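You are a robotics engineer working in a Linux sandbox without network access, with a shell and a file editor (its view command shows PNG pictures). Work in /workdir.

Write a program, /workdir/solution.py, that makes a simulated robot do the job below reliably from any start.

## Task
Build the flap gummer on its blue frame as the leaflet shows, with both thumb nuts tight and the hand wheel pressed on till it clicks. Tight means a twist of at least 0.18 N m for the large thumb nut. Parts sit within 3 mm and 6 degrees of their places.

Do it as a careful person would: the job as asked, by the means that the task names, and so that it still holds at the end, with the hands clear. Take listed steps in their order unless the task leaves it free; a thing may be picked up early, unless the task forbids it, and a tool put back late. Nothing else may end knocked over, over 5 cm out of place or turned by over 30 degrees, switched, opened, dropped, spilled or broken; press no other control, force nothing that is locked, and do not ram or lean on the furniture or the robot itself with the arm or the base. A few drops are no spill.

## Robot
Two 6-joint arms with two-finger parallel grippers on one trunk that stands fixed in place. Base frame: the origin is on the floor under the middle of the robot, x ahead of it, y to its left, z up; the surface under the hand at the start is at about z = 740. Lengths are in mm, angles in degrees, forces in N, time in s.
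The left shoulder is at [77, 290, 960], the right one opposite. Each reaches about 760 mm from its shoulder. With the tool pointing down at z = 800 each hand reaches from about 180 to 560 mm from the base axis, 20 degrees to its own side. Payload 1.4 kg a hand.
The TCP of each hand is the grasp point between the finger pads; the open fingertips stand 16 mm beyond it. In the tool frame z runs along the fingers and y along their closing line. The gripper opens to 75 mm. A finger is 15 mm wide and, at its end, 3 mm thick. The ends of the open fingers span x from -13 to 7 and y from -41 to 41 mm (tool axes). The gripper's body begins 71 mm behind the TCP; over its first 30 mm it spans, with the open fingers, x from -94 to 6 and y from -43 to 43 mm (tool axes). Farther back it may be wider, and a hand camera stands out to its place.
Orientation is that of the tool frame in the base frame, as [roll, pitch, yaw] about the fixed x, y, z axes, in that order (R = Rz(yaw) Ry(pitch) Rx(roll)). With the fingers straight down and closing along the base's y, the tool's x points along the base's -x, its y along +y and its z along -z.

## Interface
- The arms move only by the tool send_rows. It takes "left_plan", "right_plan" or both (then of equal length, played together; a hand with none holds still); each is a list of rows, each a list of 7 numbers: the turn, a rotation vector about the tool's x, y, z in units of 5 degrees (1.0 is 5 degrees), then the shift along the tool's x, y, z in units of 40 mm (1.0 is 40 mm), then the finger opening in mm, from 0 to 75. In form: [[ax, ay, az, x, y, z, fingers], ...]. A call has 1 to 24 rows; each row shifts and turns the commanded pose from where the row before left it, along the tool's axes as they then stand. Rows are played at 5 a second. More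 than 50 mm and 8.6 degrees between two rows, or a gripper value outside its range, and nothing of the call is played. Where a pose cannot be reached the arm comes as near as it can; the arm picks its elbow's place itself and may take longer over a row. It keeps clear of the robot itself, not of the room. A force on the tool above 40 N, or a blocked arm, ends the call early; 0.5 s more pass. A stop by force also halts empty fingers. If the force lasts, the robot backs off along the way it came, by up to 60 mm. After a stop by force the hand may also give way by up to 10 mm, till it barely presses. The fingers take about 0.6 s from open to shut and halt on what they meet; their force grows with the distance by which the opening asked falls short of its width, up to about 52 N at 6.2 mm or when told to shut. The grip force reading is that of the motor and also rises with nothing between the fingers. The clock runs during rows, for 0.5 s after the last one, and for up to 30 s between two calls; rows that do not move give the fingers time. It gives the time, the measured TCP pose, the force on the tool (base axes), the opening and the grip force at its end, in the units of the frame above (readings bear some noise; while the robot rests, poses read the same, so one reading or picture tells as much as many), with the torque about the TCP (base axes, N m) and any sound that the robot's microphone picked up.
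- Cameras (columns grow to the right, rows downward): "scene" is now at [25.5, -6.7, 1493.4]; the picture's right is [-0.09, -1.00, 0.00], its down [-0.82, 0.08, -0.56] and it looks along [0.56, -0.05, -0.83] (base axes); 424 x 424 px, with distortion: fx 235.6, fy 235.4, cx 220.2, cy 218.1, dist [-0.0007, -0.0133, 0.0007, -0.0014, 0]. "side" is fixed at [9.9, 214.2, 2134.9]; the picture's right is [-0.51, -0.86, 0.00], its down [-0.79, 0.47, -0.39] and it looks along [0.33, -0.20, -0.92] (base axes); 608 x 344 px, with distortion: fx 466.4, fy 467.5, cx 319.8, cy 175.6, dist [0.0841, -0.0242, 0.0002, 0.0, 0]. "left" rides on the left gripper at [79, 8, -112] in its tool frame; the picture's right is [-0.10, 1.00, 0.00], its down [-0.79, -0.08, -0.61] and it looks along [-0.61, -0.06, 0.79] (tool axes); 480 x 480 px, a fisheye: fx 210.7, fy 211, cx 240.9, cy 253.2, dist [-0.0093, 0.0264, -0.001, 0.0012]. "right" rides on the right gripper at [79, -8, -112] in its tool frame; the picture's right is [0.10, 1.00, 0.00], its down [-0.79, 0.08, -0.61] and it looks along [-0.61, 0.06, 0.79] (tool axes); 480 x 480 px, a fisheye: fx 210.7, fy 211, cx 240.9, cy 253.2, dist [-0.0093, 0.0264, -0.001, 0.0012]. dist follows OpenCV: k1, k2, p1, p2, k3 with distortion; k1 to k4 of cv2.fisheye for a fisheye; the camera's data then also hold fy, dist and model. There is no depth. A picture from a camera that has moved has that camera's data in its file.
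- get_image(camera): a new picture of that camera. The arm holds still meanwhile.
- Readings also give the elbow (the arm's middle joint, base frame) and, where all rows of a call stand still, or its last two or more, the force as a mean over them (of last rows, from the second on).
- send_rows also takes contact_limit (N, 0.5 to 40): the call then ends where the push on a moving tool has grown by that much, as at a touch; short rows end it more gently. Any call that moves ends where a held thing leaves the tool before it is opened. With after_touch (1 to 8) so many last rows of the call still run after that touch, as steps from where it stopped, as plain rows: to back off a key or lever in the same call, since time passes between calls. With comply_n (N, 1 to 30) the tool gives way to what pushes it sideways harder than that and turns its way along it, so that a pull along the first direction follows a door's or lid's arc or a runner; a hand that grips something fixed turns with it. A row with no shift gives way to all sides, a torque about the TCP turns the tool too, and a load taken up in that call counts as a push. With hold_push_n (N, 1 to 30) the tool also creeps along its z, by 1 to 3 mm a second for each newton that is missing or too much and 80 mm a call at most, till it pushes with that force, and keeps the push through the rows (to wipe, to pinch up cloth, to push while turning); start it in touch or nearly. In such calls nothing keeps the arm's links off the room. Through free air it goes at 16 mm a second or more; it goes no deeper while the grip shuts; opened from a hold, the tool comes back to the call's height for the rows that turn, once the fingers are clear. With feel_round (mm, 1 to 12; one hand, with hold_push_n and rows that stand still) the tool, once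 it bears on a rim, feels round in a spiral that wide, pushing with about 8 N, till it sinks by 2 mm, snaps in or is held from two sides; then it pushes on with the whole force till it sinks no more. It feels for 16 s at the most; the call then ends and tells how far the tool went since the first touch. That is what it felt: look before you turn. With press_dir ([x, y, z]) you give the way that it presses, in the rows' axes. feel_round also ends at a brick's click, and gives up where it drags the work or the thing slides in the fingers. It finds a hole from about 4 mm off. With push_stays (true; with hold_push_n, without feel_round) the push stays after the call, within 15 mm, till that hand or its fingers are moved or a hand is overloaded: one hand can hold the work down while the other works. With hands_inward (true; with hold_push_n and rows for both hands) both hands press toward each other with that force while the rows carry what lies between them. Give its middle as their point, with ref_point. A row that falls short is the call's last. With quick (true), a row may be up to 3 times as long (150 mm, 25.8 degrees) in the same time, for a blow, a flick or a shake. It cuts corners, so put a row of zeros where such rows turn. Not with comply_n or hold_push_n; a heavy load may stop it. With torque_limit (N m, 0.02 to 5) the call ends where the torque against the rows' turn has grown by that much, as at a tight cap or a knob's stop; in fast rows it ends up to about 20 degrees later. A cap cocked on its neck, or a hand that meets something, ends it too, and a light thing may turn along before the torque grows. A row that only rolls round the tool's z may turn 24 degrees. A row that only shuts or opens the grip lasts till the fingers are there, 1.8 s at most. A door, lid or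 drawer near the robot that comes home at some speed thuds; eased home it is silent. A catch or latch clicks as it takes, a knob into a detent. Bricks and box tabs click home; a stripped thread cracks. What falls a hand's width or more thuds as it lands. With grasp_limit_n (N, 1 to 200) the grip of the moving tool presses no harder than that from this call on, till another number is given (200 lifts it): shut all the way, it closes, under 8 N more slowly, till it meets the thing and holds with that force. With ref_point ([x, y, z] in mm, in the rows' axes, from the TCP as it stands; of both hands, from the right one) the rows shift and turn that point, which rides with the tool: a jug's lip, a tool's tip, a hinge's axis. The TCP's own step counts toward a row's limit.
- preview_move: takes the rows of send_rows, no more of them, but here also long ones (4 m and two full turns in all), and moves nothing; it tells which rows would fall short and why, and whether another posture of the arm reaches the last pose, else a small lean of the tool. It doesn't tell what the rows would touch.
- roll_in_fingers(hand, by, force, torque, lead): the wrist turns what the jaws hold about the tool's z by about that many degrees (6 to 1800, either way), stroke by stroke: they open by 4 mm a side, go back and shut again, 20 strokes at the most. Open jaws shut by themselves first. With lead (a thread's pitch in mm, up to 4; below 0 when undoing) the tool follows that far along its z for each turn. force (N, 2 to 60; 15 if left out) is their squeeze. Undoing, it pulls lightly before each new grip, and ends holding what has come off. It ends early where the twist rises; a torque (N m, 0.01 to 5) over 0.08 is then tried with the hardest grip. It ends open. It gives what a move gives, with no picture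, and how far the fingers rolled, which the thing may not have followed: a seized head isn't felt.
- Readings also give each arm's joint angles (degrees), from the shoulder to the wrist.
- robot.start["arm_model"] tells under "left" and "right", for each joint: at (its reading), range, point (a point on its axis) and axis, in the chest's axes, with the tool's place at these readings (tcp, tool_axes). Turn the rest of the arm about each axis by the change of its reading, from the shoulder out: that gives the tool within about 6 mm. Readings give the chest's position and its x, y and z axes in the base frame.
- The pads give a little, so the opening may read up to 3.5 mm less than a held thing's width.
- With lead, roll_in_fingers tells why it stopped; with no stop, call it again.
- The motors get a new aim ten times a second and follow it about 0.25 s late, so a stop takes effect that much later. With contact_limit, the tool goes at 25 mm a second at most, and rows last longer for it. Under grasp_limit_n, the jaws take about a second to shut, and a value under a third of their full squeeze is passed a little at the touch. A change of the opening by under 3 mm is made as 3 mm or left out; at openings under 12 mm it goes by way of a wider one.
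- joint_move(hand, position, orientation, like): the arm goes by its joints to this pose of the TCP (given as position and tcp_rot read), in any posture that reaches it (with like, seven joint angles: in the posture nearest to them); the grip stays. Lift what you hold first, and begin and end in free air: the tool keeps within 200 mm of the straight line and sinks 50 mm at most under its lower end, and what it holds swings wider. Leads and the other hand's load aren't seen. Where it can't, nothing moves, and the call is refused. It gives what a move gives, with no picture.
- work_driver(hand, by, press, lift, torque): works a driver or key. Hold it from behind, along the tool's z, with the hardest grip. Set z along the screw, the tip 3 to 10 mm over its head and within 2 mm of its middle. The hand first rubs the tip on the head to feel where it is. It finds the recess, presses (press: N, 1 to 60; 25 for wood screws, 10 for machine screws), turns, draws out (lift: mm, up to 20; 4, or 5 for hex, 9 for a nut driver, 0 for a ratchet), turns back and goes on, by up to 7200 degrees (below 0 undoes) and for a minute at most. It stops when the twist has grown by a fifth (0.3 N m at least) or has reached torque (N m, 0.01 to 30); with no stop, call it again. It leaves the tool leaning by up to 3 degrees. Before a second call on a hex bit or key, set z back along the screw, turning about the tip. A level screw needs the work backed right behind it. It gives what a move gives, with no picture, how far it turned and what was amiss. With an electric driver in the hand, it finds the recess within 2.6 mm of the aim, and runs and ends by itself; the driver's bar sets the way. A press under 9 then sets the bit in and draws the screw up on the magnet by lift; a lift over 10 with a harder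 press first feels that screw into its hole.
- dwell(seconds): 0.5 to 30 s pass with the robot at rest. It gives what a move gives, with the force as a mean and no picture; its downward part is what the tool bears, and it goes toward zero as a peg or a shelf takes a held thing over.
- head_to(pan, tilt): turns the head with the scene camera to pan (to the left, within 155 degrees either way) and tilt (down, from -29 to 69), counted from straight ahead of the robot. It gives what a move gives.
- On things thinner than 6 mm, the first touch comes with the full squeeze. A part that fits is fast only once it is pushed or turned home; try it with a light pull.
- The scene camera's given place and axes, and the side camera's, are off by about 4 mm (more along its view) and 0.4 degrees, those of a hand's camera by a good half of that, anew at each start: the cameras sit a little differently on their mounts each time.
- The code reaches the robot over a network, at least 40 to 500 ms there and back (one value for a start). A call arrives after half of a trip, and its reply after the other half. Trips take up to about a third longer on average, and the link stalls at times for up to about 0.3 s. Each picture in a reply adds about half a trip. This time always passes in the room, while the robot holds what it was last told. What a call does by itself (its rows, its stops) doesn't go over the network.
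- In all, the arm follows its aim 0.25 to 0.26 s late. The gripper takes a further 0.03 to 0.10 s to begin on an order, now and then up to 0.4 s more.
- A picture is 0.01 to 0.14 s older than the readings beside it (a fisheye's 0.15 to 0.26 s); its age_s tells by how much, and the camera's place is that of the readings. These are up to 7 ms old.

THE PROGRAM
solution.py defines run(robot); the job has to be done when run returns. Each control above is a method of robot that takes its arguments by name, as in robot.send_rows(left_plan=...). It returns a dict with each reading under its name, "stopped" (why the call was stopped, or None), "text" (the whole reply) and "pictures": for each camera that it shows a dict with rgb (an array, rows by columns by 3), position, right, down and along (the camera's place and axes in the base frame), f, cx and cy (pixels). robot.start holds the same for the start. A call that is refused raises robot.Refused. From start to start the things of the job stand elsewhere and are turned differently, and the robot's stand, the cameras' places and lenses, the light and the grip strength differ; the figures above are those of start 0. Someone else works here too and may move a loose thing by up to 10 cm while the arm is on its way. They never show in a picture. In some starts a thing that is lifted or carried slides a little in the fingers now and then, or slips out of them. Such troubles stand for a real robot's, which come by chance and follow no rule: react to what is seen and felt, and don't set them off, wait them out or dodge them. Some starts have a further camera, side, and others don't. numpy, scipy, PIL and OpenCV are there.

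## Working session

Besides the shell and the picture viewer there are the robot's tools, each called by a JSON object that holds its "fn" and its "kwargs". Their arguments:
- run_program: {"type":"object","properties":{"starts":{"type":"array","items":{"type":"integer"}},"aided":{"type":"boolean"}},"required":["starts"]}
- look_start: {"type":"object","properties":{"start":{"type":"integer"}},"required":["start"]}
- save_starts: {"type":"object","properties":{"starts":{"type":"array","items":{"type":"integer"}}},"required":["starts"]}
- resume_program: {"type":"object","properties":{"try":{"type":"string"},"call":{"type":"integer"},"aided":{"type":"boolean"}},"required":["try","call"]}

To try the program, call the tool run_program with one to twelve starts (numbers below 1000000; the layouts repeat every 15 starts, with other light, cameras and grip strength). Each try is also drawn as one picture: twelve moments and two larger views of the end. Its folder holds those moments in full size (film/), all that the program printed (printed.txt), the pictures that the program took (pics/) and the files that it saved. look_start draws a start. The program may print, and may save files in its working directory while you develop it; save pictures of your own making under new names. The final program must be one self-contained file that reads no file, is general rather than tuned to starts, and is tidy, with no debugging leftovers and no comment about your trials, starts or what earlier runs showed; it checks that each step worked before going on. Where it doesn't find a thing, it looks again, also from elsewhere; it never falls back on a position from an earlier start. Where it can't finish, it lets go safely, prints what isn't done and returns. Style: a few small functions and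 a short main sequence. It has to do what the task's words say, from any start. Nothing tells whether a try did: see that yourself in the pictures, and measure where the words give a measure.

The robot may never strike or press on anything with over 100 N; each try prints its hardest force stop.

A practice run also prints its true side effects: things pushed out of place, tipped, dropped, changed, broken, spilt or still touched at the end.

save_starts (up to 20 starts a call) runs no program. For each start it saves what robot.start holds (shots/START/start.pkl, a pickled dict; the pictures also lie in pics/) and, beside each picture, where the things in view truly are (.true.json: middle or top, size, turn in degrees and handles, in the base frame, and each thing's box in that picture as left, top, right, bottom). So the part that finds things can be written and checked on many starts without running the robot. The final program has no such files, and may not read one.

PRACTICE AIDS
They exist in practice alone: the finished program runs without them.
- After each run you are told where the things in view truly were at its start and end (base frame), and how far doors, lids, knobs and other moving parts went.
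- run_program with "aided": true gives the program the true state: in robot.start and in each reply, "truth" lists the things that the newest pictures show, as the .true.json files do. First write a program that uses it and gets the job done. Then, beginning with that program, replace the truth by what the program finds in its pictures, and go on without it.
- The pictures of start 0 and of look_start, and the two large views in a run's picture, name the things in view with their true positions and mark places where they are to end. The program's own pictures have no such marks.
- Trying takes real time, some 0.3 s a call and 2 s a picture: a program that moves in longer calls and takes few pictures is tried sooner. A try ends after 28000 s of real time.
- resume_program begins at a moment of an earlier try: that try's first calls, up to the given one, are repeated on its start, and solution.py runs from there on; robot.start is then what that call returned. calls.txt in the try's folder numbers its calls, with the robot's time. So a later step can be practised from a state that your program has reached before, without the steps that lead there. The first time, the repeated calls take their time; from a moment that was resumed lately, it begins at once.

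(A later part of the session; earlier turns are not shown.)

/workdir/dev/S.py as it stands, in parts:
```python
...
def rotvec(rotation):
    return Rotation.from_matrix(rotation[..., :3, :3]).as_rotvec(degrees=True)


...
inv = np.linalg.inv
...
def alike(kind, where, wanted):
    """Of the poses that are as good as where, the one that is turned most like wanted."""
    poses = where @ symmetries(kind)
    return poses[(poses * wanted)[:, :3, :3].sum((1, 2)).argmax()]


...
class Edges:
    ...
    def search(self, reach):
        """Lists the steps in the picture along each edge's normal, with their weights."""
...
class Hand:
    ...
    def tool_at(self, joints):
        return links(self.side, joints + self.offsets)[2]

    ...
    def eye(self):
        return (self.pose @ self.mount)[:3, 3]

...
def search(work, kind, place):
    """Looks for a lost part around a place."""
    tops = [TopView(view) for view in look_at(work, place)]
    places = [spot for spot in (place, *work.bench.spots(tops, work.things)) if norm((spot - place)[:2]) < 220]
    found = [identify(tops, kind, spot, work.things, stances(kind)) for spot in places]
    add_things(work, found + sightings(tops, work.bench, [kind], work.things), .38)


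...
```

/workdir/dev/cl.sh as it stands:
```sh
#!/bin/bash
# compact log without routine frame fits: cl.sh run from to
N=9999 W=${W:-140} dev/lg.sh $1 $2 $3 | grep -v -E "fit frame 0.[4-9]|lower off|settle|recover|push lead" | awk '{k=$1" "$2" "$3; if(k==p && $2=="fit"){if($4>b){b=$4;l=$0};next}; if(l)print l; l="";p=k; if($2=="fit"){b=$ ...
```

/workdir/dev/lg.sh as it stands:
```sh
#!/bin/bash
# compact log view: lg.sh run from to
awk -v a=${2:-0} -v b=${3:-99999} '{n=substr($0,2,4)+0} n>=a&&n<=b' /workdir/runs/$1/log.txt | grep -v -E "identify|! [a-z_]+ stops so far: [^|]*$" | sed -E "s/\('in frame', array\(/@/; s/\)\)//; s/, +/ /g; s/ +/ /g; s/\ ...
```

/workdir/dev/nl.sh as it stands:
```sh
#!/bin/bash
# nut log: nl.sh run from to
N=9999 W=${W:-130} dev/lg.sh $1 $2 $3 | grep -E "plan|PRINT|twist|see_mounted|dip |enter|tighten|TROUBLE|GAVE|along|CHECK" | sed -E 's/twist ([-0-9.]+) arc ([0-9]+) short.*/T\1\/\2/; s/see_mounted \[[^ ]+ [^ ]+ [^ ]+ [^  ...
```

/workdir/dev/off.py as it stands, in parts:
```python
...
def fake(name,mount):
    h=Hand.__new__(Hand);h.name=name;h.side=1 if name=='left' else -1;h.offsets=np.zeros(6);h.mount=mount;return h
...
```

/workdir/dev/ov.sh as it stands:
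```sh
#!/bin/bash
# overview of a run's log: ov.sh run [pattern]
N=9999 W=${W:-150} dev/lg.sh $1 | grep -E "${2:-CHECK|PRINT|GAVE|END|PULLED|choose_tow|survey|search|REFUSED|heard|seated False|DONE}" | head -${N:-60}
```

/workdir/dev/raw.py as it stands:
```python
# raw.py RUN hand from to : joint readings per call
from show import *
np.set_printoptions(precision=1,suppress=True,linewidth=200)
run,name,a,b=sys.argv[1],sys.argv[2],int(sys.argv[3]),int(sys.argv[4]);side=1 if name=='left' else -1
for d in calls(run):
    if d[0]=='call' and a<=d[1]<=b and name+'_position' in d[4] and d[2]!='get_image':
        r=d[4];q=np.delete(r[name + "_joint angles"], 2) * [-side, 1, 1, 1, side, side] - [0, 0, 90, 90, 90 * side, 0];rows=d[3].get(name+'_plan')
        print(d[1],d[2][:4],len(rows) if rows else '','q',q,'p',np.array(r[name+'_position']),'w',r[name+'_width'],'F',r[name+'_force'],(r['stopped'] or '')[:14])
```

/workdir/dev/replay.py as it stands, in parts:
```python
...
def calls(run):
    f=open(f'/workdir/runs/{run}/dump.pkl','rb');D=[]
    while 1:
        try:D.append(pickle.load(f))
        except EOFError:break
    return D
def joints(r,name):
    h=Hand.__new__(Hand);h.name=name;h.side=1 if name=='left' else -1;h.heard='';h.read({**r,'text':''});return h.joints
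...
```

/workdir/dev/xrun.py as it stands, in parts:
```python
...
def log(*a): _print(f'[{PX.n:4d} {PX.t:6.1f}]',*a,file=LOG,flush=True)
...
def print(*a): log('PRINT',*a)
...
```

```bash
cd /workdir && N=60 W=140 dev/cl.sh 025_start70 1262 1380 | cut -c1-140; N=12 W=180 dev/ov.sh 025_start70 "plan fence"
```

```text
1263 fit table 0.80 moved [0.1 0 0 0.1 0 -0.1] @[-1.4 0.5 0 -1.7 -39.8 90.5] TRUE [-2.1 -40.4] foot 90 tilt 1
1263 fit frame 0.38 moved [-0.8 -0.1 0 0.4 -1 0.1] z 2.8 
1266 dip 18.8 went 12.1 F [-0.8 0.5 -0.8]
1266 enter 
1267 sink True 
1268 grip 0/200 -> 54.9 58.2 z 86.9 F [0.9 0.0 0.2]
1269 grip 63/200 -> 62.9 0.1 z 87.0 F [1.4 -0.9 -0.3]
1271 fit table 0.67 moved [0.3 -0.3 0.3 -0.1 0.3 1.3] @[-0.3 0.3 0.3 0.1 -37.4 65.3] TRUE [-0.3 -37.3] foot 66 tilt 0
1271 see_mounted [0.3 -0.3 0.3 0.4 0.1 1.3] 
1271 mount 
1271 CHECKPOINT 16
1271 plan fence 19.7 r w51.6 t10 c0 [543 -455]>[442 30] q[40 63 -46 -20 7 46] 
1271 plan fence 29.8 r w51.6 t40 c0 [647 -194]>[348 -592] q[-35 44 12 -57 -41 -84] || r w51.6 t10 c0 [348 -592]>[442 30] q[40 63 -46 -20 7 4
1278 fit fence 0.84 moved [-0.1 0.1 -0.2 -1 -0.8 2.5] z 2.5 
1280 fit fence 0.83 moved [-0.1 -0.2 -0.2 -0.1 -0.9 0] z 2.5 
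1283 dip 13.9 went 4.0 F [-0.4 -0.2 3.5]
1283 along sight -0.3
1284 grip 0/200 -> 51.3 57.6 z 21.7 F [3.4 -0.1 2.3]
1285 pick True 
1289 fit fence 0.77 moved [-0.1 0.7 0.3 0.2 -0.1 -0] @[-0.1 1 0.4 -65.2 -37.2 110.2] TRUE [-63.7 -33.7] foot 109 tilt 1
1291 fit fence 0.73 moved [0.1 -0.1 0 -0.1 0 0] @[0.5 0.1 0.1 -65.3 -35.1 84.8] TRUE [-64.6 -35.7] foot 85 tilt 1
1298 dip 12.9 went 1.3 F [-3.0 -1.7 1.9]
1298 along sight 1.4
1300 fit fence 0.69 moved [0 0.2 0.1 -0.2 0 -0] @[0.4 0.4 -0.1 -65.8 -36.3 84.5] TRUE [-64.5 -36.7] foot 85 tilt 1
1305 fit fence 0.69 moved [0 0 0 0 0 0] @[-0.6 0.8 1.6 -66 -37.2 85.1] TRUE [-63.5 -37.7] foot 86 tilt 1
1307 dip 15.3 went 1.9 F [-4.0 -1.5 1.1]
1307 along sight -0.5
1309 fit fence 0.71 moved [0 0 0 0.1 0 -0] @[0.1 -0.1 0 -65.8 -38.1 89.5] TRUE [-65.4 -38.8] foot 90 tilt 1
1310 dip 18.7 went 5.9 F [-2.7 0.1 0.4]
1310 along sight 0.2
1312 fit fence 0.71 moved [0 0.2 0 -0.1 0 -0] @[-0.2 0.6 -0.1 -66.7 -38.8 86.8] TRUE [-64.3 -39.7] foot 87 tilt 0
1318 fit fence 0.73 moved [0.2 0 0.1 0 0.1 0] @[0 1.1 -0.8 -66.4 -37.5 86.9] TRUE [-65.4 -38.8] foot 88 tilt 0
1319 dip 16.3 went 4.5 F [-4.7 -2.8 -0.9]
1319 along sight 1.2
1321 fit fence 0.66 moved [-0.2 -0.4 0.1 0.1 0 -0] @[-0.7 -0.6 0.5 -65.2 -38.9 95.6] TRUE [-62.3 -39.6] foot 95 tilt 1
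1323 dip 25.1 went 11.8 F [-4.5 -3.4 0.5]
1323 along sight -0.3
1325 fit fence 0.68 moved [0 -0.2 0 0.1 0 -0] @[-0.7 0.1 -0.2 -68.6 -38 97] TRUE [-66.4 -38.9] foot 97 tilt 1
1327 fit fence 0.69 moved [-0.1 -0.1 0 0 -0.1 -0] @[-0.7 -1.8 0 -61.9 -39.3 97.2] TRUE [-60.3 -39.5] foot 97 tilt 2
1328 dip 27.3 went 11.8 F [-6.8 -5.1 -0.4]
1328 along sight -2.4
1330 fit fence 0.74 moved [0.3 0.4 -0.2 0.2 0 -0] @[0.3 0.7 -0.2 -65.7 -37.1 91.3] TRUE [-65.6 -35.8] foot 92 tilt 1
1332 dip 19.9 went 9.1 F [-7.0 -6.0 -0.9]
1332 along sight 2.3
1334 fit fence 0.69 moved [-0.2 -0.1 0.1 -0.3 0 -0] @[-0.2 0.1 0.3 -66 -37 90.9] TRUE [-64.5 -37.7] foot 91 tilt 0
1341 fit fence 0.69 moved [0 0 0.1 0 0 0] @[0.3 -0.8 0.9 -62.5 -38 90.3] TRUE [-61.5 -37.5] foot 91 tilt 1
1348 dip 18.6 went 4.5 F [-4.9 -4.7 1.5]
1348 along sight -1.1
1350 fit fence 0.72 moved [0.1 0 -0.1 0.2 0 -0] @[-0.2 -0.2 0.1 -64.4 -37.5 92.1] TRUE [-63.4 -38.7] foot 93 tilt 1
1352 fit fence 0.74 moved [0 0.2 0 -0.1 -0.1 -0] @[0.3 0.7 0 -67.2 -37.9 92.3] TRUE [-65.5 -37.8] foot 93 tilt 0
1354 dip 22.0 went 9.5 F [2.2 3.4 2.9]
1354 along sight 0.6
1356 fit fence 0.72 moved [0 -0.1 0.1 0 0.1 -0] @[-0.2 -0.2 0 -66.5 -38 94.2] TRUE [-65.4 -38.8] foot 95 tilt 1
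1359 fit fence 0.72 moved [0 0 -0.1 0 0 -0] @[-0.2 -0.2 -1.2 -66.3 -38.6 95.4] TRUE [-64.4 -38.7] foot 96 tilt 1
1361 dip 24.7 went 12.4 F [2.7 2.7 4.5]
1361 along sight 0.8
1363 fit fence 0.68 moved [-0.1 -0.1 0.2 -0.1 0 -0] @[0 -0.2 0.3 -65.9 -38.3 90.2] TRUE [-63.4 -38.7] foot 90 tilt 1
1366 fit fence 0.69 moved [0 0 -0.1 0.1 0 -0] @[0.3 -1.1 0.9 -62.8 -37.4 90.8] TRUE [-60.5 -37.5] foot 90 tilt 2
1367 dip 20.0 went 5.4 F [1.5 1.7 4.9]
1367 along sight -1.5
1271 plan fence 19.7 r w51.6 t10 c0 [543 -455]>[442 30] q[40 63 -46 -20 7 46] 
1271 plan fence 29.8 r w51.6 t40 c0 [647 -194]>[348 -592] q[-35 44 12 -57 -41 -84] || r w51.6 t10 c0 [348 -592]>[442 30] q[40 63 -46 -20 7 46] 
1388 plan fence 23.6 r w51.6 t10 c0 [539 -456]>[445 29] q[40 63 -46 -21 7 46] 
1388 plan fence 33.9 r w51.6 t40 c0 [647 -194]>[348 -592] q[-35 44 12 -57 -41 -84] || r w51.6 t10 c0 [348 -592]>[445 29] q[40 63 -46 -21 7 46] 
1512 plan fence 27.4 r w51.6 t10 c0 [537 -461]>[446 28] q[40 62 -46 -21 6 46] 
1512 plan fence 36.0 r w51.6 t40 c0 [647 -194]>[452 -116] q[34 41 19 -77 -37 -58] || l w51.6 t30 c0 [452 -116]>[446 28] q[-31 41 -6 -52 -27 -57] 
1629 plan fence 29.0 r w14 t10 c0 [540 -464]>[446 30] q[39 63 -47 -21 -7 -41] 
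1629 plan fence 35.9 r w51.6 t40 c0 [647 -194]>[452 -116] q[34 41 19 -77 -37 -58] || l w51.6 t30 c0 [452 -116]>[446 30] q[-31 41 -6 -52 -27 -57] 
1680 plan fence 25.1 r w14 t40 c0 [647 -194]>[348 -108] q[19 39 21 -50 38 103] || l w51.6 t0 c0 [348 -108]>[450 162] q[-26 41 -7 -36 -1 -65] 
1697 plan fence 12.7 l w51.6 t0 c0 [350 -107]>[450 162] q[-26 41 -7 -36 -1 -65] 
```

```bash
cd /workdir && cat dev/path.py; ./py dev/path.py 025_start70 366 397 | cut -c1-150; ./py dev/path.py 025_start70 496 506 | cut -c1-150
```

```text
# path.py RUN from to: held part's pose in the frame after each call
from replay import *
import sys
np.set_printoptions(precision=1)
D=calls(sys.argv[1]);lo,hi=int(sys.argv[2]),int(sys.argv[3]);fr=loc=None
for d in D:
    if d[0]=='fit':
        h=fake(d[2],d[6]);h.offsets=d[5]
        if d[7]=='frame': fr=d[9]
        else: loc=inv(h.tool_at(d[3]))@d[9]
    if d[0]=='call' and lo<=d[1]<=hi and d[2]!='get_image':
        r=d[4];q=joints(r,h.name);p=inv(fr)@h.tool_at(q)@loc
        print(d[1],p[:3,3],'z',np.degrees(p[:3,2]),'F',np.array(r[h.name+'_force'])@fr[:3,:3],'q',q,r['stopped'] and 'STOP' or '')
366 [ 2.2 56.9 92.7] z [-1.2 -2.  57.2] F [-1.2 -1.  -0.8] q [-41.1  28.4   7.  -36.7   0.1 -50.3] 
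367 [ 1.4 55.3 80.1] z [-0.5 -0.8 57.3] F [ 0.3  0.3 -1.1] q [-41.1  28.6   9.7 -40.8   0.3 -50.1] 
368 [-1.4 52.  68.6] z [ 0.1  0.1 57.3] F [ 0.2  0.6 -1.7] q [-41.2  29.5  11.1 -44.3   0.3 -50.1] 
370 [-2.4 50.7 66.6] z [ 1.1  0.4 57.3] F [ 0.3  1.2 -0.8] q [-41.2  29.5  11.1 -44.5   0.3 -50.1] 
371 [-0.4 53.5 59.6] z [ 0.4 -0.6 57.3] F [4.  4.2 3.8] q [-41.2  30.6  11.2 -44.5   0.2 -50.2] 
372 [-1.3 52.5 59.7] z [ 0.6 -0.2 57.3] F [0.  0.1 7.1] q [-41.3  30.5  11.3 -45.    0.3 -50.1] 
373 [ 0.9 53.8 65.2] z [-0.1  0.1 57.3] F [-0.6 -1.3 -1. ] q [-41.5  29.7  11.3 -43.9   1.  -50. ] 
375 [-0.9 51.5 65.5] z [ 0.1  0.  57.3] F [-1.9 -2.4 -0.6] q [-41.5  29.8  11.2 -44.5   0.8 -49.9] 
376 [-0.2 51.1 65.5] z [ 0.1  0.  57.3] F [-0.2  0.5 -0.7] q [-41.3  29.7  11.2 -44.5   0.8 -50.1] 
377 [-2.4 52.1 65.3] z [ 0.6 -0.3 57.3] F [ 0.  -0.5 -1.1] q [-41.4  29.7  11.2 -44.5   0.2 -50.4] 
378 [-0.9 51.3 65.6] z [ 0.1 -0.  57.3] F [ 0.  -1.2 -1.5] q [-41.4  29.7  11.2 -44.5   0.7 -50.4] 
379 [ 0.6 52.9 61. ] z [-0.3 -0.7 57.3] F [3.4 3.  5.2] q [-41.4  30.6  11.2 -44.4   0.7 -50.5] 
380 [-0.8 51.7 60.2] z [ 0.3  0.3 57.3] F [1.5 1.1 7.3] q [-41.5  29.9  12.3 -46.1   0.8 -49.9] 
381 [-0.1 53.3 67.2] z [ 0.1 -0.1 57.3] F [-1.5 -1.4 -0.8] q [-41.5  29.3  11.6 -44.3   0.7 -50.2] 
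383 [-1.8 50.4 68.3] z [-0.1  0.6 57.3] F [-0.6 -0.2 -0.4] q [-41.5  29.3  11.6 -45.    1.  -50.1] 
385 [ 0.4 53.7 60.9] z [-0.5 -0.4 57.3] F [2.7 3.1 5. ] q [-41.5  30.5  11.3 -44.6   1.  -50.1] 
386 [-1.3 53.2 59.7] z [ 0.5 -0.2 57.3] F [-1.9  0.   6.5] q [-41.3  30.1  12.  -45.8   0.3 -50.2] 
387 [ 0.2 53.7 68. ] z [ 0.3  0.  57.3] F [ 0.8 -0.2 -0.8] q [-41.3  29.   11.7 -44.3   0.6 -50.2] 
389 [-1.5 50.2 66.1] z [ 0.8  1.1 57.3] F [-0.7 -1.  -1.5] q [-41.3  28.9  11.8 -45.3   0.5 -50.2] 
390 [-1.3 50.  66.1] z [ 0.8  1.1 57.3] F [-1.3 -2.6 -1.5] q [-41.3  28.9  11.8 -45.2   0.5 -50.1] 
392 [-2.  50.6 67.9] z [ 0.5  0.5 57.3] F [-0.6 -0.2 -0.6] q [-41.3  29.   11.7 -45.2   0.6 -50.2] 
393 [-2.  50.6 67.9] z [ 0.5  0.5 57.3] F [ 0.4 -0.2 -1.5] q [-41.3  29.   11.7 -45.2   0.6 -50.2] 
394 [-2.  50.7 67.9] z [ 0.5  0.5 57.3] F [-0.6 -0.5 -2.2] q [-41.3  29.   11.8 -45.2   0.6 -50.2] 
395 [-1.9 50.7 67.9] z [ 0.5  0.5 57.3] F [ 0.  -0.2 -1.4] q [-41.3  28.9  11.8 -45.2   0.6 -50.2] 
396 [ 0.  53.8 60.1] z [-0.4 -0.6 57.3] F [3.3 2.7 5.8] q [-41.4  30.4  11.6 -45.    0.6 -50.1] 
397 [-1.  52.3 59.9] z [ 0.1  0.1 57.3] F [-1.7 -0.2  8.1] q [-41.4  29.9  12.3 -46.1   0.6 -50.1] 
496 [ 8.1 57.9 91.3] z [-19.7  -5.1  53.6] F [ 0.2  1.2 -0.9] q [-32.7  20.8  17.  -47.1 -18.9 -57. ] 
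497 [ 6.7 54.9 79.2] z [-19.   -4.   53.9] F [-0.9  0.7 -0.9] q [-32.7  21.1  19.6 -51.7 -18.8 -56.7] 
498 [ 5.8 54.2 66.3] z [-18.6  -3.1  54.1] F [ 0.5  0.5 -1. ] q [-32.8  21.8  22.1 -55.8 -18.8 -56.6] 
500 [-1.9 50.  67. ] z [ 0.5  0.4 57.3] F [ 0.2  0.2 -1.4] q [-32.8  21.8  22.1 -56.8 -18.8 -56.7] 
502 [ 0.8 54.4 49.4] z [-0.7 -1.6 57.3] F [ 0.5  0.2 -1.3] q [-32.8  24.5  22.1 -57.4 -18.8 -56.8] 
503 [-0.3 53.3 47.4] z [ 0.2  0.1 57.3] F [ 0.4 -1.1  1.1] q [-32.8  23.4  24.5 -60.6 -18.8 -56.8] 
504 [-0.5 53.3 47.5] z [ 0.2  0.1 57.3] F [ 0.6  0.2 -0.6] q [-32.9  23.4  24.5 -60.6 -18.8 -56.8] 
505 [-0.6 53.4 47.6] z [ 0.3  0.1 57.3] F [-0.5 -0.7 -1.1] q [-32.9  23.4  24.5 -60.6 -18.8 -56.8] 
506 [ -0.6  53.8 115.9] z [ 0.1 -0.1 57.3] F [ 0.6 -0.4 -1. ] q [-32.9  16.9  16.1 -45.5 -18.8 -56.9] 
```

```bash
cd /workdir && cat > dev/ent.py <<'E'
import glob,re,sys,collections
R=collections.defaultdict(list)
for f in sorted(glob.glob(f'runs/{sys.argv[1]}_start*/log.txt')):
    n=0;last=None;g=0
    for l in open(f):
        m=re.search(r'fit (\w+ ?\w*?) \d',l)
        if m and m.group(1)!='frame': last=m.group(1)
        if 'pick True' in l: n=0;g=0
        if 'dip ' in l: n+=1
        if re.search(r'\] enter',l):
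            R[last+str(g)].append(str(n)+('x' if 'TROUBLE' in l else '')+(f'({f[14:16]})' if n>2 else ''));n=0;g+=1
for k,v in sorted(R.items()): print(k,*v)
E
python3 dev/ent.py '025'; python3 dev/ent.py 024 | grep -v "block\|roller"
```

```text
block0 1 1 1 1 1 1 1 1 1 1 1 1 1 1 1 1 1 1 1 1 1 1 1 1 1 1 1 1 1 1 1 1 1 1 1 1 1 1 1 1
brass roller0 1 1 1 1 1 1 1 1 1 1
brass roller1 1 1 1 1 1 1 1 1 1 1
buffer0 1 1 2 1 2 1 3(53) 7(53) 1 1 1 1 2 2 1 1 1 2 1 1
cap0 1 1 1 2 1 1 1 1 1 1 1 1 5(66) 1 1 2 2 1 2 1
cap1 1 1 1 1 1 1 1 1 1 1 1 1 1 1 1 1 1 1 1 1
fence0 1 1 1 1 1 1 1 1 2 1 12x(70) 12x(70) 12x(70) 3(70) 1 1 1
nut0 1 1 1 3(29) 1 1 1 1 1 1 1 2 1 1 1 1 1 1 1 1
red roller0 1 1 1 1 1 1 1 1 1 1
table0 1 1 1 1 1 1 1
trough0 1 1 1 1 1 1 1 1 1 1
trough1 1 1 1 1 1 1 1 1 1 1
trough2 1 1 1 1 1 1 1 1 1 1
trough3 1
trough4 1
trough5 1
trough6 1
trough7 1
trough8 1
wiper0 1 1 1 1 1 1 1 4x(69) 4x(69) 1 1 1 1
wiper1 1 1 1 1 1 1 1 4x(70) 4x(70) 1 1
buffer0 11(29) 11(29) 1 1 1 1 1 1 1 1 1 1 7(53) 1 1 1 1 1 1 1
cap0 2 2 1 1 1 1 2 1 1 1 2 1 1 1 1 1 1 1 1 1
cap1 1 1 1 1 1 1 1 1 1 1 1 1 1 1 1 1 1 1 1 1
fence0 3(35) 1 4(45) 1 4(46) 2 1 1 1 1 1 1 1 1
fence1 1
nut0 2 12x(29) 12x(29) 12x(29) 12x(29) 12x(29) 12x(29) 4(29) 2 1 2 6(45) 1 1 1 1 1 1 12x(53) 12x(53) 12x(53) 12x(53) 12x(53) 12x(53) 1 1 1 2 1 1
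table0 3x(29) 2 1 3(46) 2 0x 2 4x(55) 2 2
trough0 1 1 1 1 1 1 1 1 1 1 1 1
trough1 1 1 1 1 1 1 1 1 1 1 4x(69) 1
trough2 1 2 1 1 1 1 1 1 4x(57) 2 1
wiper0 1 1 2x 1 1 1 1 1 1 1 1 2x 2x 1 1 1 1
wiper1 1 2x 2 1 1 1 1 1 2 2 2x 2x 2x 2x
```

```bash
cd /workdir && cat > dev/pecks.py <<'E'
# pecks.py RUN from to: held part's pose in the frame at the end of each dip
from replay import *
import sys,re
np.set_printoptions(precision=1)
D=calls(sys.argv[1]);lo,hi=int(sys.argv[2]),int(sys.argv[3]);fr=loc=None
dips={int(l[1:5]) for l in open(f'/workdir/runs/{sys.argv[1]}/log.txt') if ' dip ' in l}
for d in D:
    if d[0]=='fit':
        h=fake(d[2],d[6]);h.offsets=d[5]
        if d[7]=='frame': fr=d[9]
        else: loc=inv(h.tool_at(d[3]))@d[9]
    if d[0]=='call' and lo<=d[1]<=hi and d[2]!='get_image':
        r=d[4];q=joints(r,h.name);p=inv(fr)@h.tool_at(q)@loc
        if d[1] in dips: print(d[1],prev[:3,3],'>',p[:3,3],'rot',rotvec(alike('fence',p,np.eye(4))),'dq',q-pq)
        prev,pq=p,q
E
./py dev/pecks.py 025_start70 1286 1680 | cut -c1-130; grep -A0 "settle" runs/025_start70/log.txt | awk '{n=substr($0,2,4)+0} n>1286&&n<1380' | cut -c1-100
```

```text
1298 [-65.  -35.9  83.5] > [-64.4 -36.   82.2] rot [-0.2  0.9  0.7] dq [ 0.1  0.4 -0.5  0.2 -0.  -0. ]
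1307 [-66.5 -37.7  85.9] > [-65.5 -37.8  84.1] rot [-0.7  1.1  0.6] dq [ 0.1  0.5 -0.5  0.1 -0.  -0.1]
1310 [-66.3 -38.1  90. ] > [-65.7 -38.   83.4] rot [0.5 0.  0.1] dq [ 0.   0.5  0.3 -0.6  0.1 -0. ]
1319 [-66.3 -37.6  86.9] > [-67.  -37.7  82.4] rot [ 0.5  1.  -1. ] dq [-0.1  0.6 -0.2 -0.1  0.2  0. ]
1323 [-64.8 -38.6  95.7] > [-66.4 -36.1  83.9] rot [ 0.7  0.2 -0. ] dq [ 0.   1.5 -0.3  0.2  0.2 -0. ]
1328 [-61.9 -39.3  97.2] > [-63.4 -38.   86. ] rot [-0.1 -0.6 -0. ] dq [ 0.   1.9 -0.9  0.5 -0.2  0. ]
1332 [-63.  -37.9  90.5] > [-63.9 -36.2  81.3] rot [ 0.7  0.8 -0. ] dq [ 0.   1.3 -0.5  0.2  0.  -0. ]
1348 [-62.6 -37.6  89.2] > [-63.3 -37.2  84.7] rot [ 0.7 -0.3  0.6] dq [ 0.   1.3 -1.5  0.9 -0.1  0.1]
1354 [-66.6 -38.1  92.6] > [-65.5 -37.3  83. ] rot [1.  0.8 0.8] dq [ 0.   1.6 -1.   0.1  0.4 -0. ]
1361 [-66.1 -38.5  95.3] > [-66.6 -35.9  82.8] rot [ 1.   0.4 -0.9] dq [ 0.   1.8 -0.6  0.2  0.3  0. ]
1367 [-62.8 -37.4  90.8] > [-64.  -36.4  85.1] rot [ 0.7 -0.7  0.8] dq [-0.   0.9 -0.6  0.4  0.   0. ]
1378 [-66.  -39.7 101.8] > [-64.4 -37.6  83.5] rot [1.4 0.6 0.8] dq [ 0.   2.5 -0.7 -0.5  0.7 -0.2]
1396 [-548.  -155.2  -14.7] > [-548.2 -154.5  -15.6] rot [ -1.    0.2 -31.5] dq [-0.1  0.2 -0.1  0.2  0.1  0.1]
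1407 [-64.1 -38.4  92.8] > [-64.6 -37.6  83. ] rot [ 0.1 -0.4 -0.6] dq [ 0.1  1.2  0.  -0.3  0.1 -0.1]
1414 [-66.  -38.4  89.5] > [-65.5 -37.8  83.6] rot [0.3 0.1 0.7] dq [-0.   0.9 -0.4 -0.   0.3 -0. ]
1419 [-65.7 -38.1  91.3] > [-64.  -37.   84.1] rot [0.7 0.  2. ] dq [ 0.1  0.8  0.1 -0.6  0.3 -0. ]
1427 [-65.  -38.9  95.7] > [-64.4 -36.8  83.7] rot [1.1 0.3 0.6] dq [ 0.1  1.3  0.2 -0.5  0.3 -0.1]
1435 [-65.6 -37.6  89.5] > [-64.3 -37.   83.2] rot [ 0.3 -0.   0.2] dq [ 0.1  0.8 -0.  -0.4  0.3 -0. ]
1443 [-66.  -38.2  90.2] > [-65.8 -37.3  83.1] rot [ 0.3  0.2 -0. ] dq [-0.   0.8  0.1 -0.3  0.3 -0. ]
1449 [-66.2 -38.   89.2] > [-65.7 -37.2  84. ] rot [0.2 0.3 0.5] dq [ 0.   0.4  0.3 -0.5  0.3  0. ]
1461 [-65.4 -39.1  97. ] > [-63.7 -37.4  83.5] rot [ 0.6 -0.8  0.8] dq [ 0.1  1.8 -0.5 -0.3  0.5  0. ]
1471 [-66.7 -38.5  88.6] > [-65.8 -37.8  82.7] rot [ 0.4  0.3 -1.7] dq [ 0.   1.2 -0.9  0.2  0.2 -0.1]
1480 [-66.8 -36.6  86.6] > [-66.2 -36.2  84.1] rot [0.7 0.3 0.2] dq [ 0.1  0.8 -1.   0.5  0.1 -0.1]
1496 [-67.3 -39.7  91.5] > [-66.  -39.3  83.5] rot [ 0.4  1.  -0.8] dq [ 0.1  1.3 -0.6 -0.1  0.2 -0.1]
1502 [-66.4 -39.4  98.2] > [-65.5 -38.1  83.6] rot [ 1.  -0.1  0.1] dq [ 0.   1.8 -0.3 -0.6  0.4 -0. ]
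1520 [-552.4 -154.4  -11.1] > [-551.3 -151.5  -17.9] rot [ -0.3   0.1 -32. ] dq [ 0.1  0.9 -0.2  0.2 -0.1  0.1]
1533 [-63.9 -39.4  96.4] > [-64.9 -37.4  82.2] rot [0.1 0.1 0.6] dq [ 0.   1.7  0.1 -0.3  0.2 -0. ]
1542 [-64.5 -37.1  88.5] > [-64.9 -37.   85.2] rot [0.9 0.4 0.5] dq [-0.   1.6 -2.3  1.4 -0.  -0. ]
1553 [-65.4 -38.5  94.3] > [-65.  -37.   82.5] rot [1.3 0.8 0.9] dq [-0.   2.2 -1.6  0.6  0.4 -0. ]
1556 [-65.  -38.5  91.3] > [-66.1 -38.3  83.2] rot [0.5 0.6 0.1] dq [-0.   1.2 -0.2 -0.2  0.2  0. ]
1561 [-66.2 -39.   94. ] > [-65.5 -37.4  84.3] rot [-0.1 -0.   1.3] dq [ 0.   1.1  0.  -0.4  0.4 -0. ]
1566 [-66.  -38.3  93.1] > [-65.7 -37.4  82.5] rot [ 0.8 -0.1 -0.2] dq [-0.   0.9  0.6 -0.9  0.3  0. ]
1574 [-67.3 -37.8  88.7] > [-66.9 -37.4  83.6] rot [ 0.5 -0.1 -0.6] dq [-0.   0.6  0.1 -0.3  0.3 -0. ]
1578 [-67.  -39.3  95.8] > [-66.9 -37.5  83.2] rot [ 1.6 -0.2 -0.4] dq [ 0.   1.7 -0.5 -0.1  0.4  0. ]
1587 [-64.4 -36.6  88.3] > [-65.4 -36.   84.9] rot [-0.3  0.3 -0.4] dq [-0.   0.5 -0.1  0.2 -0.1  0. ]
1600 [-67.3 -37.7  91.8] > [-66.3 -37.5  82.9] rot [0.3 1.1 1. ] dq [-0.   1.   0.1 -0.7  0.3  0.1]
1611 [-68.1 -37.8  88.8] > [-66.9 -37.   81.5] rot [0.2 0.6 0.7] dq [ 0.   0.9 -0.  -0.4  0.3 -0.1]
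1619 [-65.5 -36.5  91.4] > [-66.3 -35.4  86.9] rot [1.4 1.  0.1] dq [ 0.   0.5  0.   0.  -0.1  0. ]
1638 [-559.5 -154.3   -9.5] > [-558.4 -151.3  -16.1] rot [  0.    1.3 -32.3] dq [ 0.   0.9 -0.2  0.2  0.   0. ]
1653 [-64.5 -38.9  90.7] > [-66.3 -36.8  80.9] rot [0.5 0.3 0.4] dq [ 0.   1.1  0.2 -0.  -0.  -0. ]
1661 [-64.5 -38.5  91.1] > [-66.  -36.9  84.8] rot [ 1.4  0.9 -0.6] dq [ 0.   0.4  0.7 -0.3 -0.   0. ]
1675 [-64.4 -37.9  92.3] > [-67.2 -35.1  77.2] rot [ 1.6  0.5 -0.4] dq [ 0.   1.8  0.   0.  -0.1 -0. ]
[1297 2517.5]    settle 6 calls, left [ 0.8  0.3 -0.7  1.1 -1.   0. ]
[1304 2527.4]    settle 4 calls, left [ 0.8  0.4 -1.6  0.4 -0.2  0. ]
[1306 2528.9]    settle 1 calls, left [ 1.3  0.5 -0.6  0.1  0.4  0. ]
[1309 2533.4]    settle 0 calls, left [ 0.4 -0.7 -0.  -0.1  0.3  0. ]
[1317 2545.3]    settle 5 calls, left [ 1.3 -0.2  0.9  0.1 -0.5  0. ]
[1318 2545.3]    settle 0 calls, left [ 1.2 -0.4  1.  -0.1  0.   0. ]
[1322 2551.6]    settle 1 calls, left [ 0.3 -0.6  0.   0.  -0.1  0. ]
[1326 2558.4]    settle 1 calls, left [-0.7 -0.5 -0.  -0.1  0.4  0. ]
[1327 2558.4]    settle 0 calls, left [-0.6 -0.1  0.1 -0.3  0.1  0. ]
[1331 2565.4]    settle 1 calls, left [ 0.7 -0.5  0.   0.2  0.4  0. ]
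[1340 2578.5]    settle 6 calls, left [-0.3 -0.8 -0.9  0.   0.3  0. ]
[1347 2587.1]    settle 6 calls, left [-0.4 -0.8 -0.6  0.3  0.1  0. ]
[1351 2593.8]    settle 1 calls, left [ 1.2 -1.1  0.   0.1  0.4  0. ]
[1353 2595.4]    settle 1 calls, left [ 1.2 -1.  -0.8 -0.2 -0.1  0. ]
[1358 2603.6]    settle 2 calls, left [ 0.7 -0.9  1.1 -0.4  0.1  0. ]
[1360 2605.1]    settle 1 calls, left [ 0.6 -0.8  1.  -0.4 -0.2  0. ]
[1365 2613.1]    settle 2 calls, left [-0.6 -0.8 -1.   0.2  0.3  0. ]
[1366 2613.1]    settle 0 calls, left [-0.6 -0.7 -0.8  0.2  0.5  0. ]
[1375 2626.5]    settle 6 calls, left [ 1.6 -1.4  0.7  0.6  0.7  0. ]
[1377 2628.0]    settle 1 calls, left [ 1.6 -1.5 -0.9 -0.2 -0.3  0. ]
```

```bash
cd /workdir && N=36 W=135 dev/cl.sh 025_start71 1032 1110; W=140 dev/nl.sh 025_start19 715 900 | cut -c1-500; N=16 W=135 dev/cl.sh 025_start19 762 803
```

```text
1032 press_on 
1032 CHECKPOINT 15
1032 plan table 29.9 r w56 t0 c0 [572 -468]>[382 -37] q[45 45 -11 -36 -1 48] 
1036 fit table 0.90 moved [0 0.3 -0.3 -1.6 -7.3 3.9] z 17.9 
1038 fit table 0.89 moved [0 -0.1 0 -0.1 -5.9 -0.2] z 17.7 
1043 grip 0/200 -> 0.0 41.3 z 43.6 F [0.6 -0.6 0.1]
1043 PRINT Trying again since the fingers did not get the table.
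1044 grip 0/200 -> 0.0 41.9 z 40.8 F [5.2 -0.3 2.0]
1045 grip 20/200 -> 20.1 0.1 z 40.8 F [4.9 -0.6 2.4]
1053 search 21 missing [] offsets [-0.5 -0.3 0 1.5 1.3 -0] [-1.3 0.1 -0.3 3 2.1 0.1] 
1053 plan table 27.6 r w56 t20 c0 [568 -470]>[382 -37] q[38 33 7 -55 15 53] 
1056 fit table 0.83 moved [-0.5 0.2 -0.1 -0.6 -8.3 3.4] z 17.4 
1058 fit table 0.79 moved [0.8 -0.1 0 -0.3 6.1 -2.4] z 14.9 
1063 grip 0/200 -> 59.2 53.8 z 24.2 F [-0.6 0.1 0.4]
1063 PRINT Trying again since the fingers did not get the table.
1064 grip 0/200 -> 59.2 54.1 z 24.2 F [0.3 0.6 -0.4]
1065 grip 75/200 -> 75.1 0.1 z 24.2 F [0.1 0.4 -0.7]
1073 search 21 missing [] offsets [-0.5 -0.3 0 1.5 1.3 -0] [-1.3 0.1 -0.3 3 2.1 0.1] 
1073 plan table 25.4 r w56 t0 c0 [563 -469]>[382 -37] q[45 45 -11 -36 -1 48] 
1077 fit table 0.89 moved [0 0.1 -0.3 -1.7 -2.8 3.5] z 17.5 
1079 fit table 0.88 moved [0 -0.1 0.1 0.6 0.3 -1.3] z 16.2 
1084 grip 0/200 -> 0.0 39.7 z 41.5 F [-1.9 1.3 -1.2]
1084 PRINT Trying again since the fingers did not get the table.
1085 grip 0/200 -> 0.0 39.3 z 40.1 F [7.9 -1.4 0.6]
1086 grip 20/200 -> 20.1 0.1 z 44.8 F [-6.1 0.8 0.6]
1093 search 21 missing [] offsets [-0.5 -0.3 0 1.5 1.3 -0] [-1.3 0.1 -0.3 3 2.1 0.1] 
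1093 plan table 23.2 r w56 t20 c0 [555 -469]>[382 -37] q[38 33 7 -55 15 53] 
1096 fit table 0.89 moved [0.2 0.1 -0.2 -0.3 -0.7 2.2] z 16.2 
1098 fit table 0.89 moved [0.3 0.1 0.2 0.4 1.2 -1] z 15.2 
1101 grip 0/200 -> 55.1 53.7 z 32.9 F [0.8 0.0 -1.1]
1102 pick True 
1106 fit table 0.85 moved [-0.6 -0.1 0 -0.5 0 -0.3] @[0.5 0 0 -0.2 -52.1 112.7] TRUE [-0.8 -50.2] foot 117 tilt 0
1109 fit table 0.79 moved [-0.1 0 -0.1 0.1 0 -0] @[-0.1 -0.3 -0.4 0.8 -38.4 91.2] TRUE [-1.4 -39.1] foot 92 tilt 1
717 d19.8>18.7 717 enter h1.1 
722 CHECKPOINT 12
722 plan nut 13.2 r w25 t10 c0 [298 -377]>[427 -39] q[37 43 -22 -32 6 28] 
722 plan nut 13.0 r w25 t10 c0 [329 -329]>[427 -39] q[37 43 -22 -32 6 28] 
730 d13.6>6.2 as-2.3 733 d14.6>5.1 as-0.1 749 d22.0>11.7 749 enter T0.01/145 761 see_mounted None 761 turn_down TROUBLE the nut is not on its stud 770 see_mounted None 770 turn_down TROUBLE the nut is not on its stud 779 see_mounted None 779 turn_down TROUBLE the nut is not on its stud 792 see_mounted None 792 turn_down TROUBLE the nut is not on its stud 792 screw_on TROUBLE the nut is not on its stud 
792 PRINT Trying again since the nut is not on its stud.
805 plan nut 15.6 r w25 t10 c0 [298 -377]>[425 -31] q[39 43 -25 -29 7 41] 
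805 plan nut 22.7 r w25 t50 c0 [623 -36]>[425 -31] q[17 45 -5 -41 50 -86] 
815 d13.0>4.7 as-1.0 832 d16.2>9.4 832 enter T-0.02/160 h7 T0.05/235 h6.4 T0.00/235 h6 T0.00/235 h5.4 T0.03/235 h4.7 T0.02/235 h3.7 T-0.03/60 T0.01/60 T-0.01/60 T-0.02/55 F 
762 grip 45/200 -> 45.9 0.2 z 145.2 F [2.1 1.6 1.2]
763 grip 66/200 -> 65.9 0.0 z 145.2 F [1.4 0.8 0.8]
770 fit nut 0.13 moved [0 0 0 2.1 -1.9 -1.4] @[0 0 0 -90.9 38.1 125.6] 
770 see_mounted None 
771 grip 45/200 -> 44.8 0.0 z 144.2 F [-0.1 0.1 -0.6]
772 grip 65/200 -> 64.8 0.0 z 144.3 F [0.0 0.9 0.4]
779 fit nut 0.12 moved [0 0 0 -0.5 0 -2] @[0 0 0 -89.6 35.2 125] 
779 see_mounted None 
780 grip 45/200 -> 44.8 0.0 z 144.6 F [-0.1 -1.0 0.6]
781 grip 65/200 -> 64.8 0.1 z 144.8 F [0.8 0.8 0.2]
792 fit nut 0.17 moved [0 0 0 -0.2 0.9 -2.8] @[0 0 0 -90.3 34.5 124.2] 
792 see_mounted None 
792 PRINT Trying again since the nut is not on its stud.
793 grip 45/200 -> 45.1 0.0 z 144.4 F [0.2 -0.4 -0.1]
794 grip 65/200 -> 65.1 0.0 z 145.1 F [0.6 -0.8 -0.7]
```

```bash
cd /workdir && ./py dev/raw.py 025_start71 right 1032 1044 | cut -c1-130;  ./py dev/raw.py 025_start71 right 1075 1085 | cut -c1-130; grep settle runs/025_start71/log.txt | awk '{n=substr($0,2,4)+0} n>1032&&n<1102' | cut -c1-100; C=1 K=table G=4 S=360 ./py dev/show.py 025_start71 1036 1038 1056 1058 1077 1079 1096 1098; cat > /tmp/t.py <<'E'
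import glob,re
for f in sorted(glob.glob('runs/02[345]_start*/log.txt')):
    out=[];held=False;last=None
    for l in open(f):
        m=re.search(r'fit (\w+ ?\w*?) \d',l)
        if 'pick True' in l: held=last;seq=[]
        if m and m.group(1)!='frame': last=m.group(1)
        m=re.search(r'dip ([-\d.]+) went ([-\d.]+)',l)
        if m and held=='nut': seq.append('%.1f'%(125.7+float(m.group(1))-float(m.group(2))))
        if re.search(r'\] enter',l) and held=='nut':
            if 1<len(seq)<12: print(f[5:16],*seq)
            held=None
E
python3 /tmp/t.py
```

```text
1032 send 9 q [ -6.2  46.2   9.3 -47.6  48.7 -77.3] p [ 442.7 -187.6  826.1] w 74.5 F [1.1, 0.0, -0.9] 
1033 send 24 q [-10.9  62.7 -47.9 -16.3  10.6  59.3] p [ 540.4 -399.4  831.7] w 74.5 F [-3.3, 0.7, 0.2] 
1034 send 13 q [-12.4  70.9 -63.1 -11.6  -2.5 106.5] p [ 584.9 -466.2  835.3] w 74.5 F [-3.5, 1.2, -1.6] 
1035 join  q [-12.4  71.4 -64.6 -11.   -2.4 106.5] p [ 586.7 -466.4  837.8] w 74.5 F [6.0, -0.9, -0.3] 
1037 send 9 q [-12.7  78.1 -69.1 -13.7  -2.2 106.3] p [ 597.6 -470.5  799.2] w 74.5 F [-9.5, 1.8, -0.5] 
1039 send 9 q [-12.6  78.4 -67.6 -17.6  -2.3 106.3] p [ 606.5 -472.6  790.3] w 74.5 F [-5.4, 0.6, 1.2] 
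1040 send 4 q [-12.7  79.4 -64.4 -19.2  -2.3 106.3] p [ 596.9 -470.6  766. ] w 74.5 F [0.3, 0.0, -2.0] 
1041 send 4 q [-12.7  79.9 -68.2 -15.6  -2.3 106.3] p [ 596.6 -470.5  778.7] w 74.5 F [1.1, -0.3, 0.3] 
1042 send 4 q [-12.7  78.9 -67.7 -17.1  -2.3 106.3] p [ 603.3 -472.   785.7] w 74.5 F [-4.6, 1.4, 1.3] 
1043 send 5 q [-12.7  79.3 -68.6 -15.7  -2.3 106.3] p [ 600.1 -471.2  786. ] w 0.0 F [0.6, -0.6, 0.1] 
1044 send 3 q [-12.7  79.8 -68.9 -15.6  -2.3 106.3] p [ 599.2 -470.8  782.9] w 0.0 F [5.2, -0.3, 2.0] 
1075 send 4 q [-12.9  71.7 -61.9 -10.8  -2.1  98.4] p [ 568.5 -467.7  822.3] w 75.1 F [0.9, -0.2, -2.1] 
1076 join  q [-12.9  71.6 -61.9 -10.8  -2.1  98.4] p [ 568.6 -467.7  822.6] w 75.1 F [0.9, 0.1, -3.1] 
1078 send 8 q [-12.9  73.6 -57.9 -18.   -2.1  98.1] p [ 576.  -468.9  787.8] w 75.1 F [6.1, -2.1, -0.5] 
1080 send 8 q [-12.8  74.2 -54.9 -22.   -2.1  98.1] p [ 578.  -468.7  769.7] w 75.1 F [6.8, -2.1, -1.3] 
1081 send 4 q [-12.8  73.7 -56.6 -21.2  -2.4  98.1] p [ 583.4 -471.3  782.1] w 75.1 F [-0.3, 0.4, -0.5] 
1082 send 4 q [-12.8  74.4 -54.6 -21.7  -2.4  98.1] p [ 574.4 -468.8  766.4] w 75.1 F [8.6, -1.5, -1.3] 
1083 send 4 q [-12.8  73.5 -56.1 -21.4  -2.4  98.1] p [ 582.9 -470.6  781.8] w 75.1 F [-6.8, 2.1, 0.2] 
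1084 send 6 q [-12.8  73.5 -56.4 -21.3  -2.4  98.1] p [ 583.4 -470.9  782.7] w 0.0 F [-1.9, 1.3, -1.2] 
1085 send 3 q [-12.8  73.8 -56.8 -20.9  -2.4  98.1] p [ 583.1 -470.9  782.1] w 0.0 F [7.9, -1.4, 0.6] 
[1042 2290.9]    settle 3 calls, left [  0.9   2.9  -0.   -5.3   1.3 -10.4]
[1062 2331.5]    settle 3 calls, left [-0.2 -0.9  0.   5.4 -1.9  6.2]
[1083 2375.4]    settle 3 calls, left [ 0.5  1.  -0.1 -4.3  0.6 -8. ]
[1100 2412.2]    settle 1 calls, left [ 0.1  0.1  0.   0.5 -0.7 -1.6]
023_start45 140.2 138.2 134.8
023_start45 136.3 142.3 141.3 137.2 136.8 138.6 141.5 142.2
023_start46 150.8 151.0 150.4 150.0 150.6 151.5 151.0 151.1
023_start51 138.8 133.0
023_start56 138.7 134.5
023_start57 136.5 136.3 142.6 139.0 142.2 138.4 142.7 137.9
023_start58 138.4 133.5
023_start64 139.2 134.2
024_start29 138.5 135.9
024_start29 138.6 139.3 137.8 134.5
024_start35 138.1 133.9
024_start45 138.0 136.3
024_start45 138.0 138.0 138.8 138.8 138.0 133.7
024_start57 137.6 133.6
025_start29 138.4 139.8 133.8
025_start61 136.6 134.0
```

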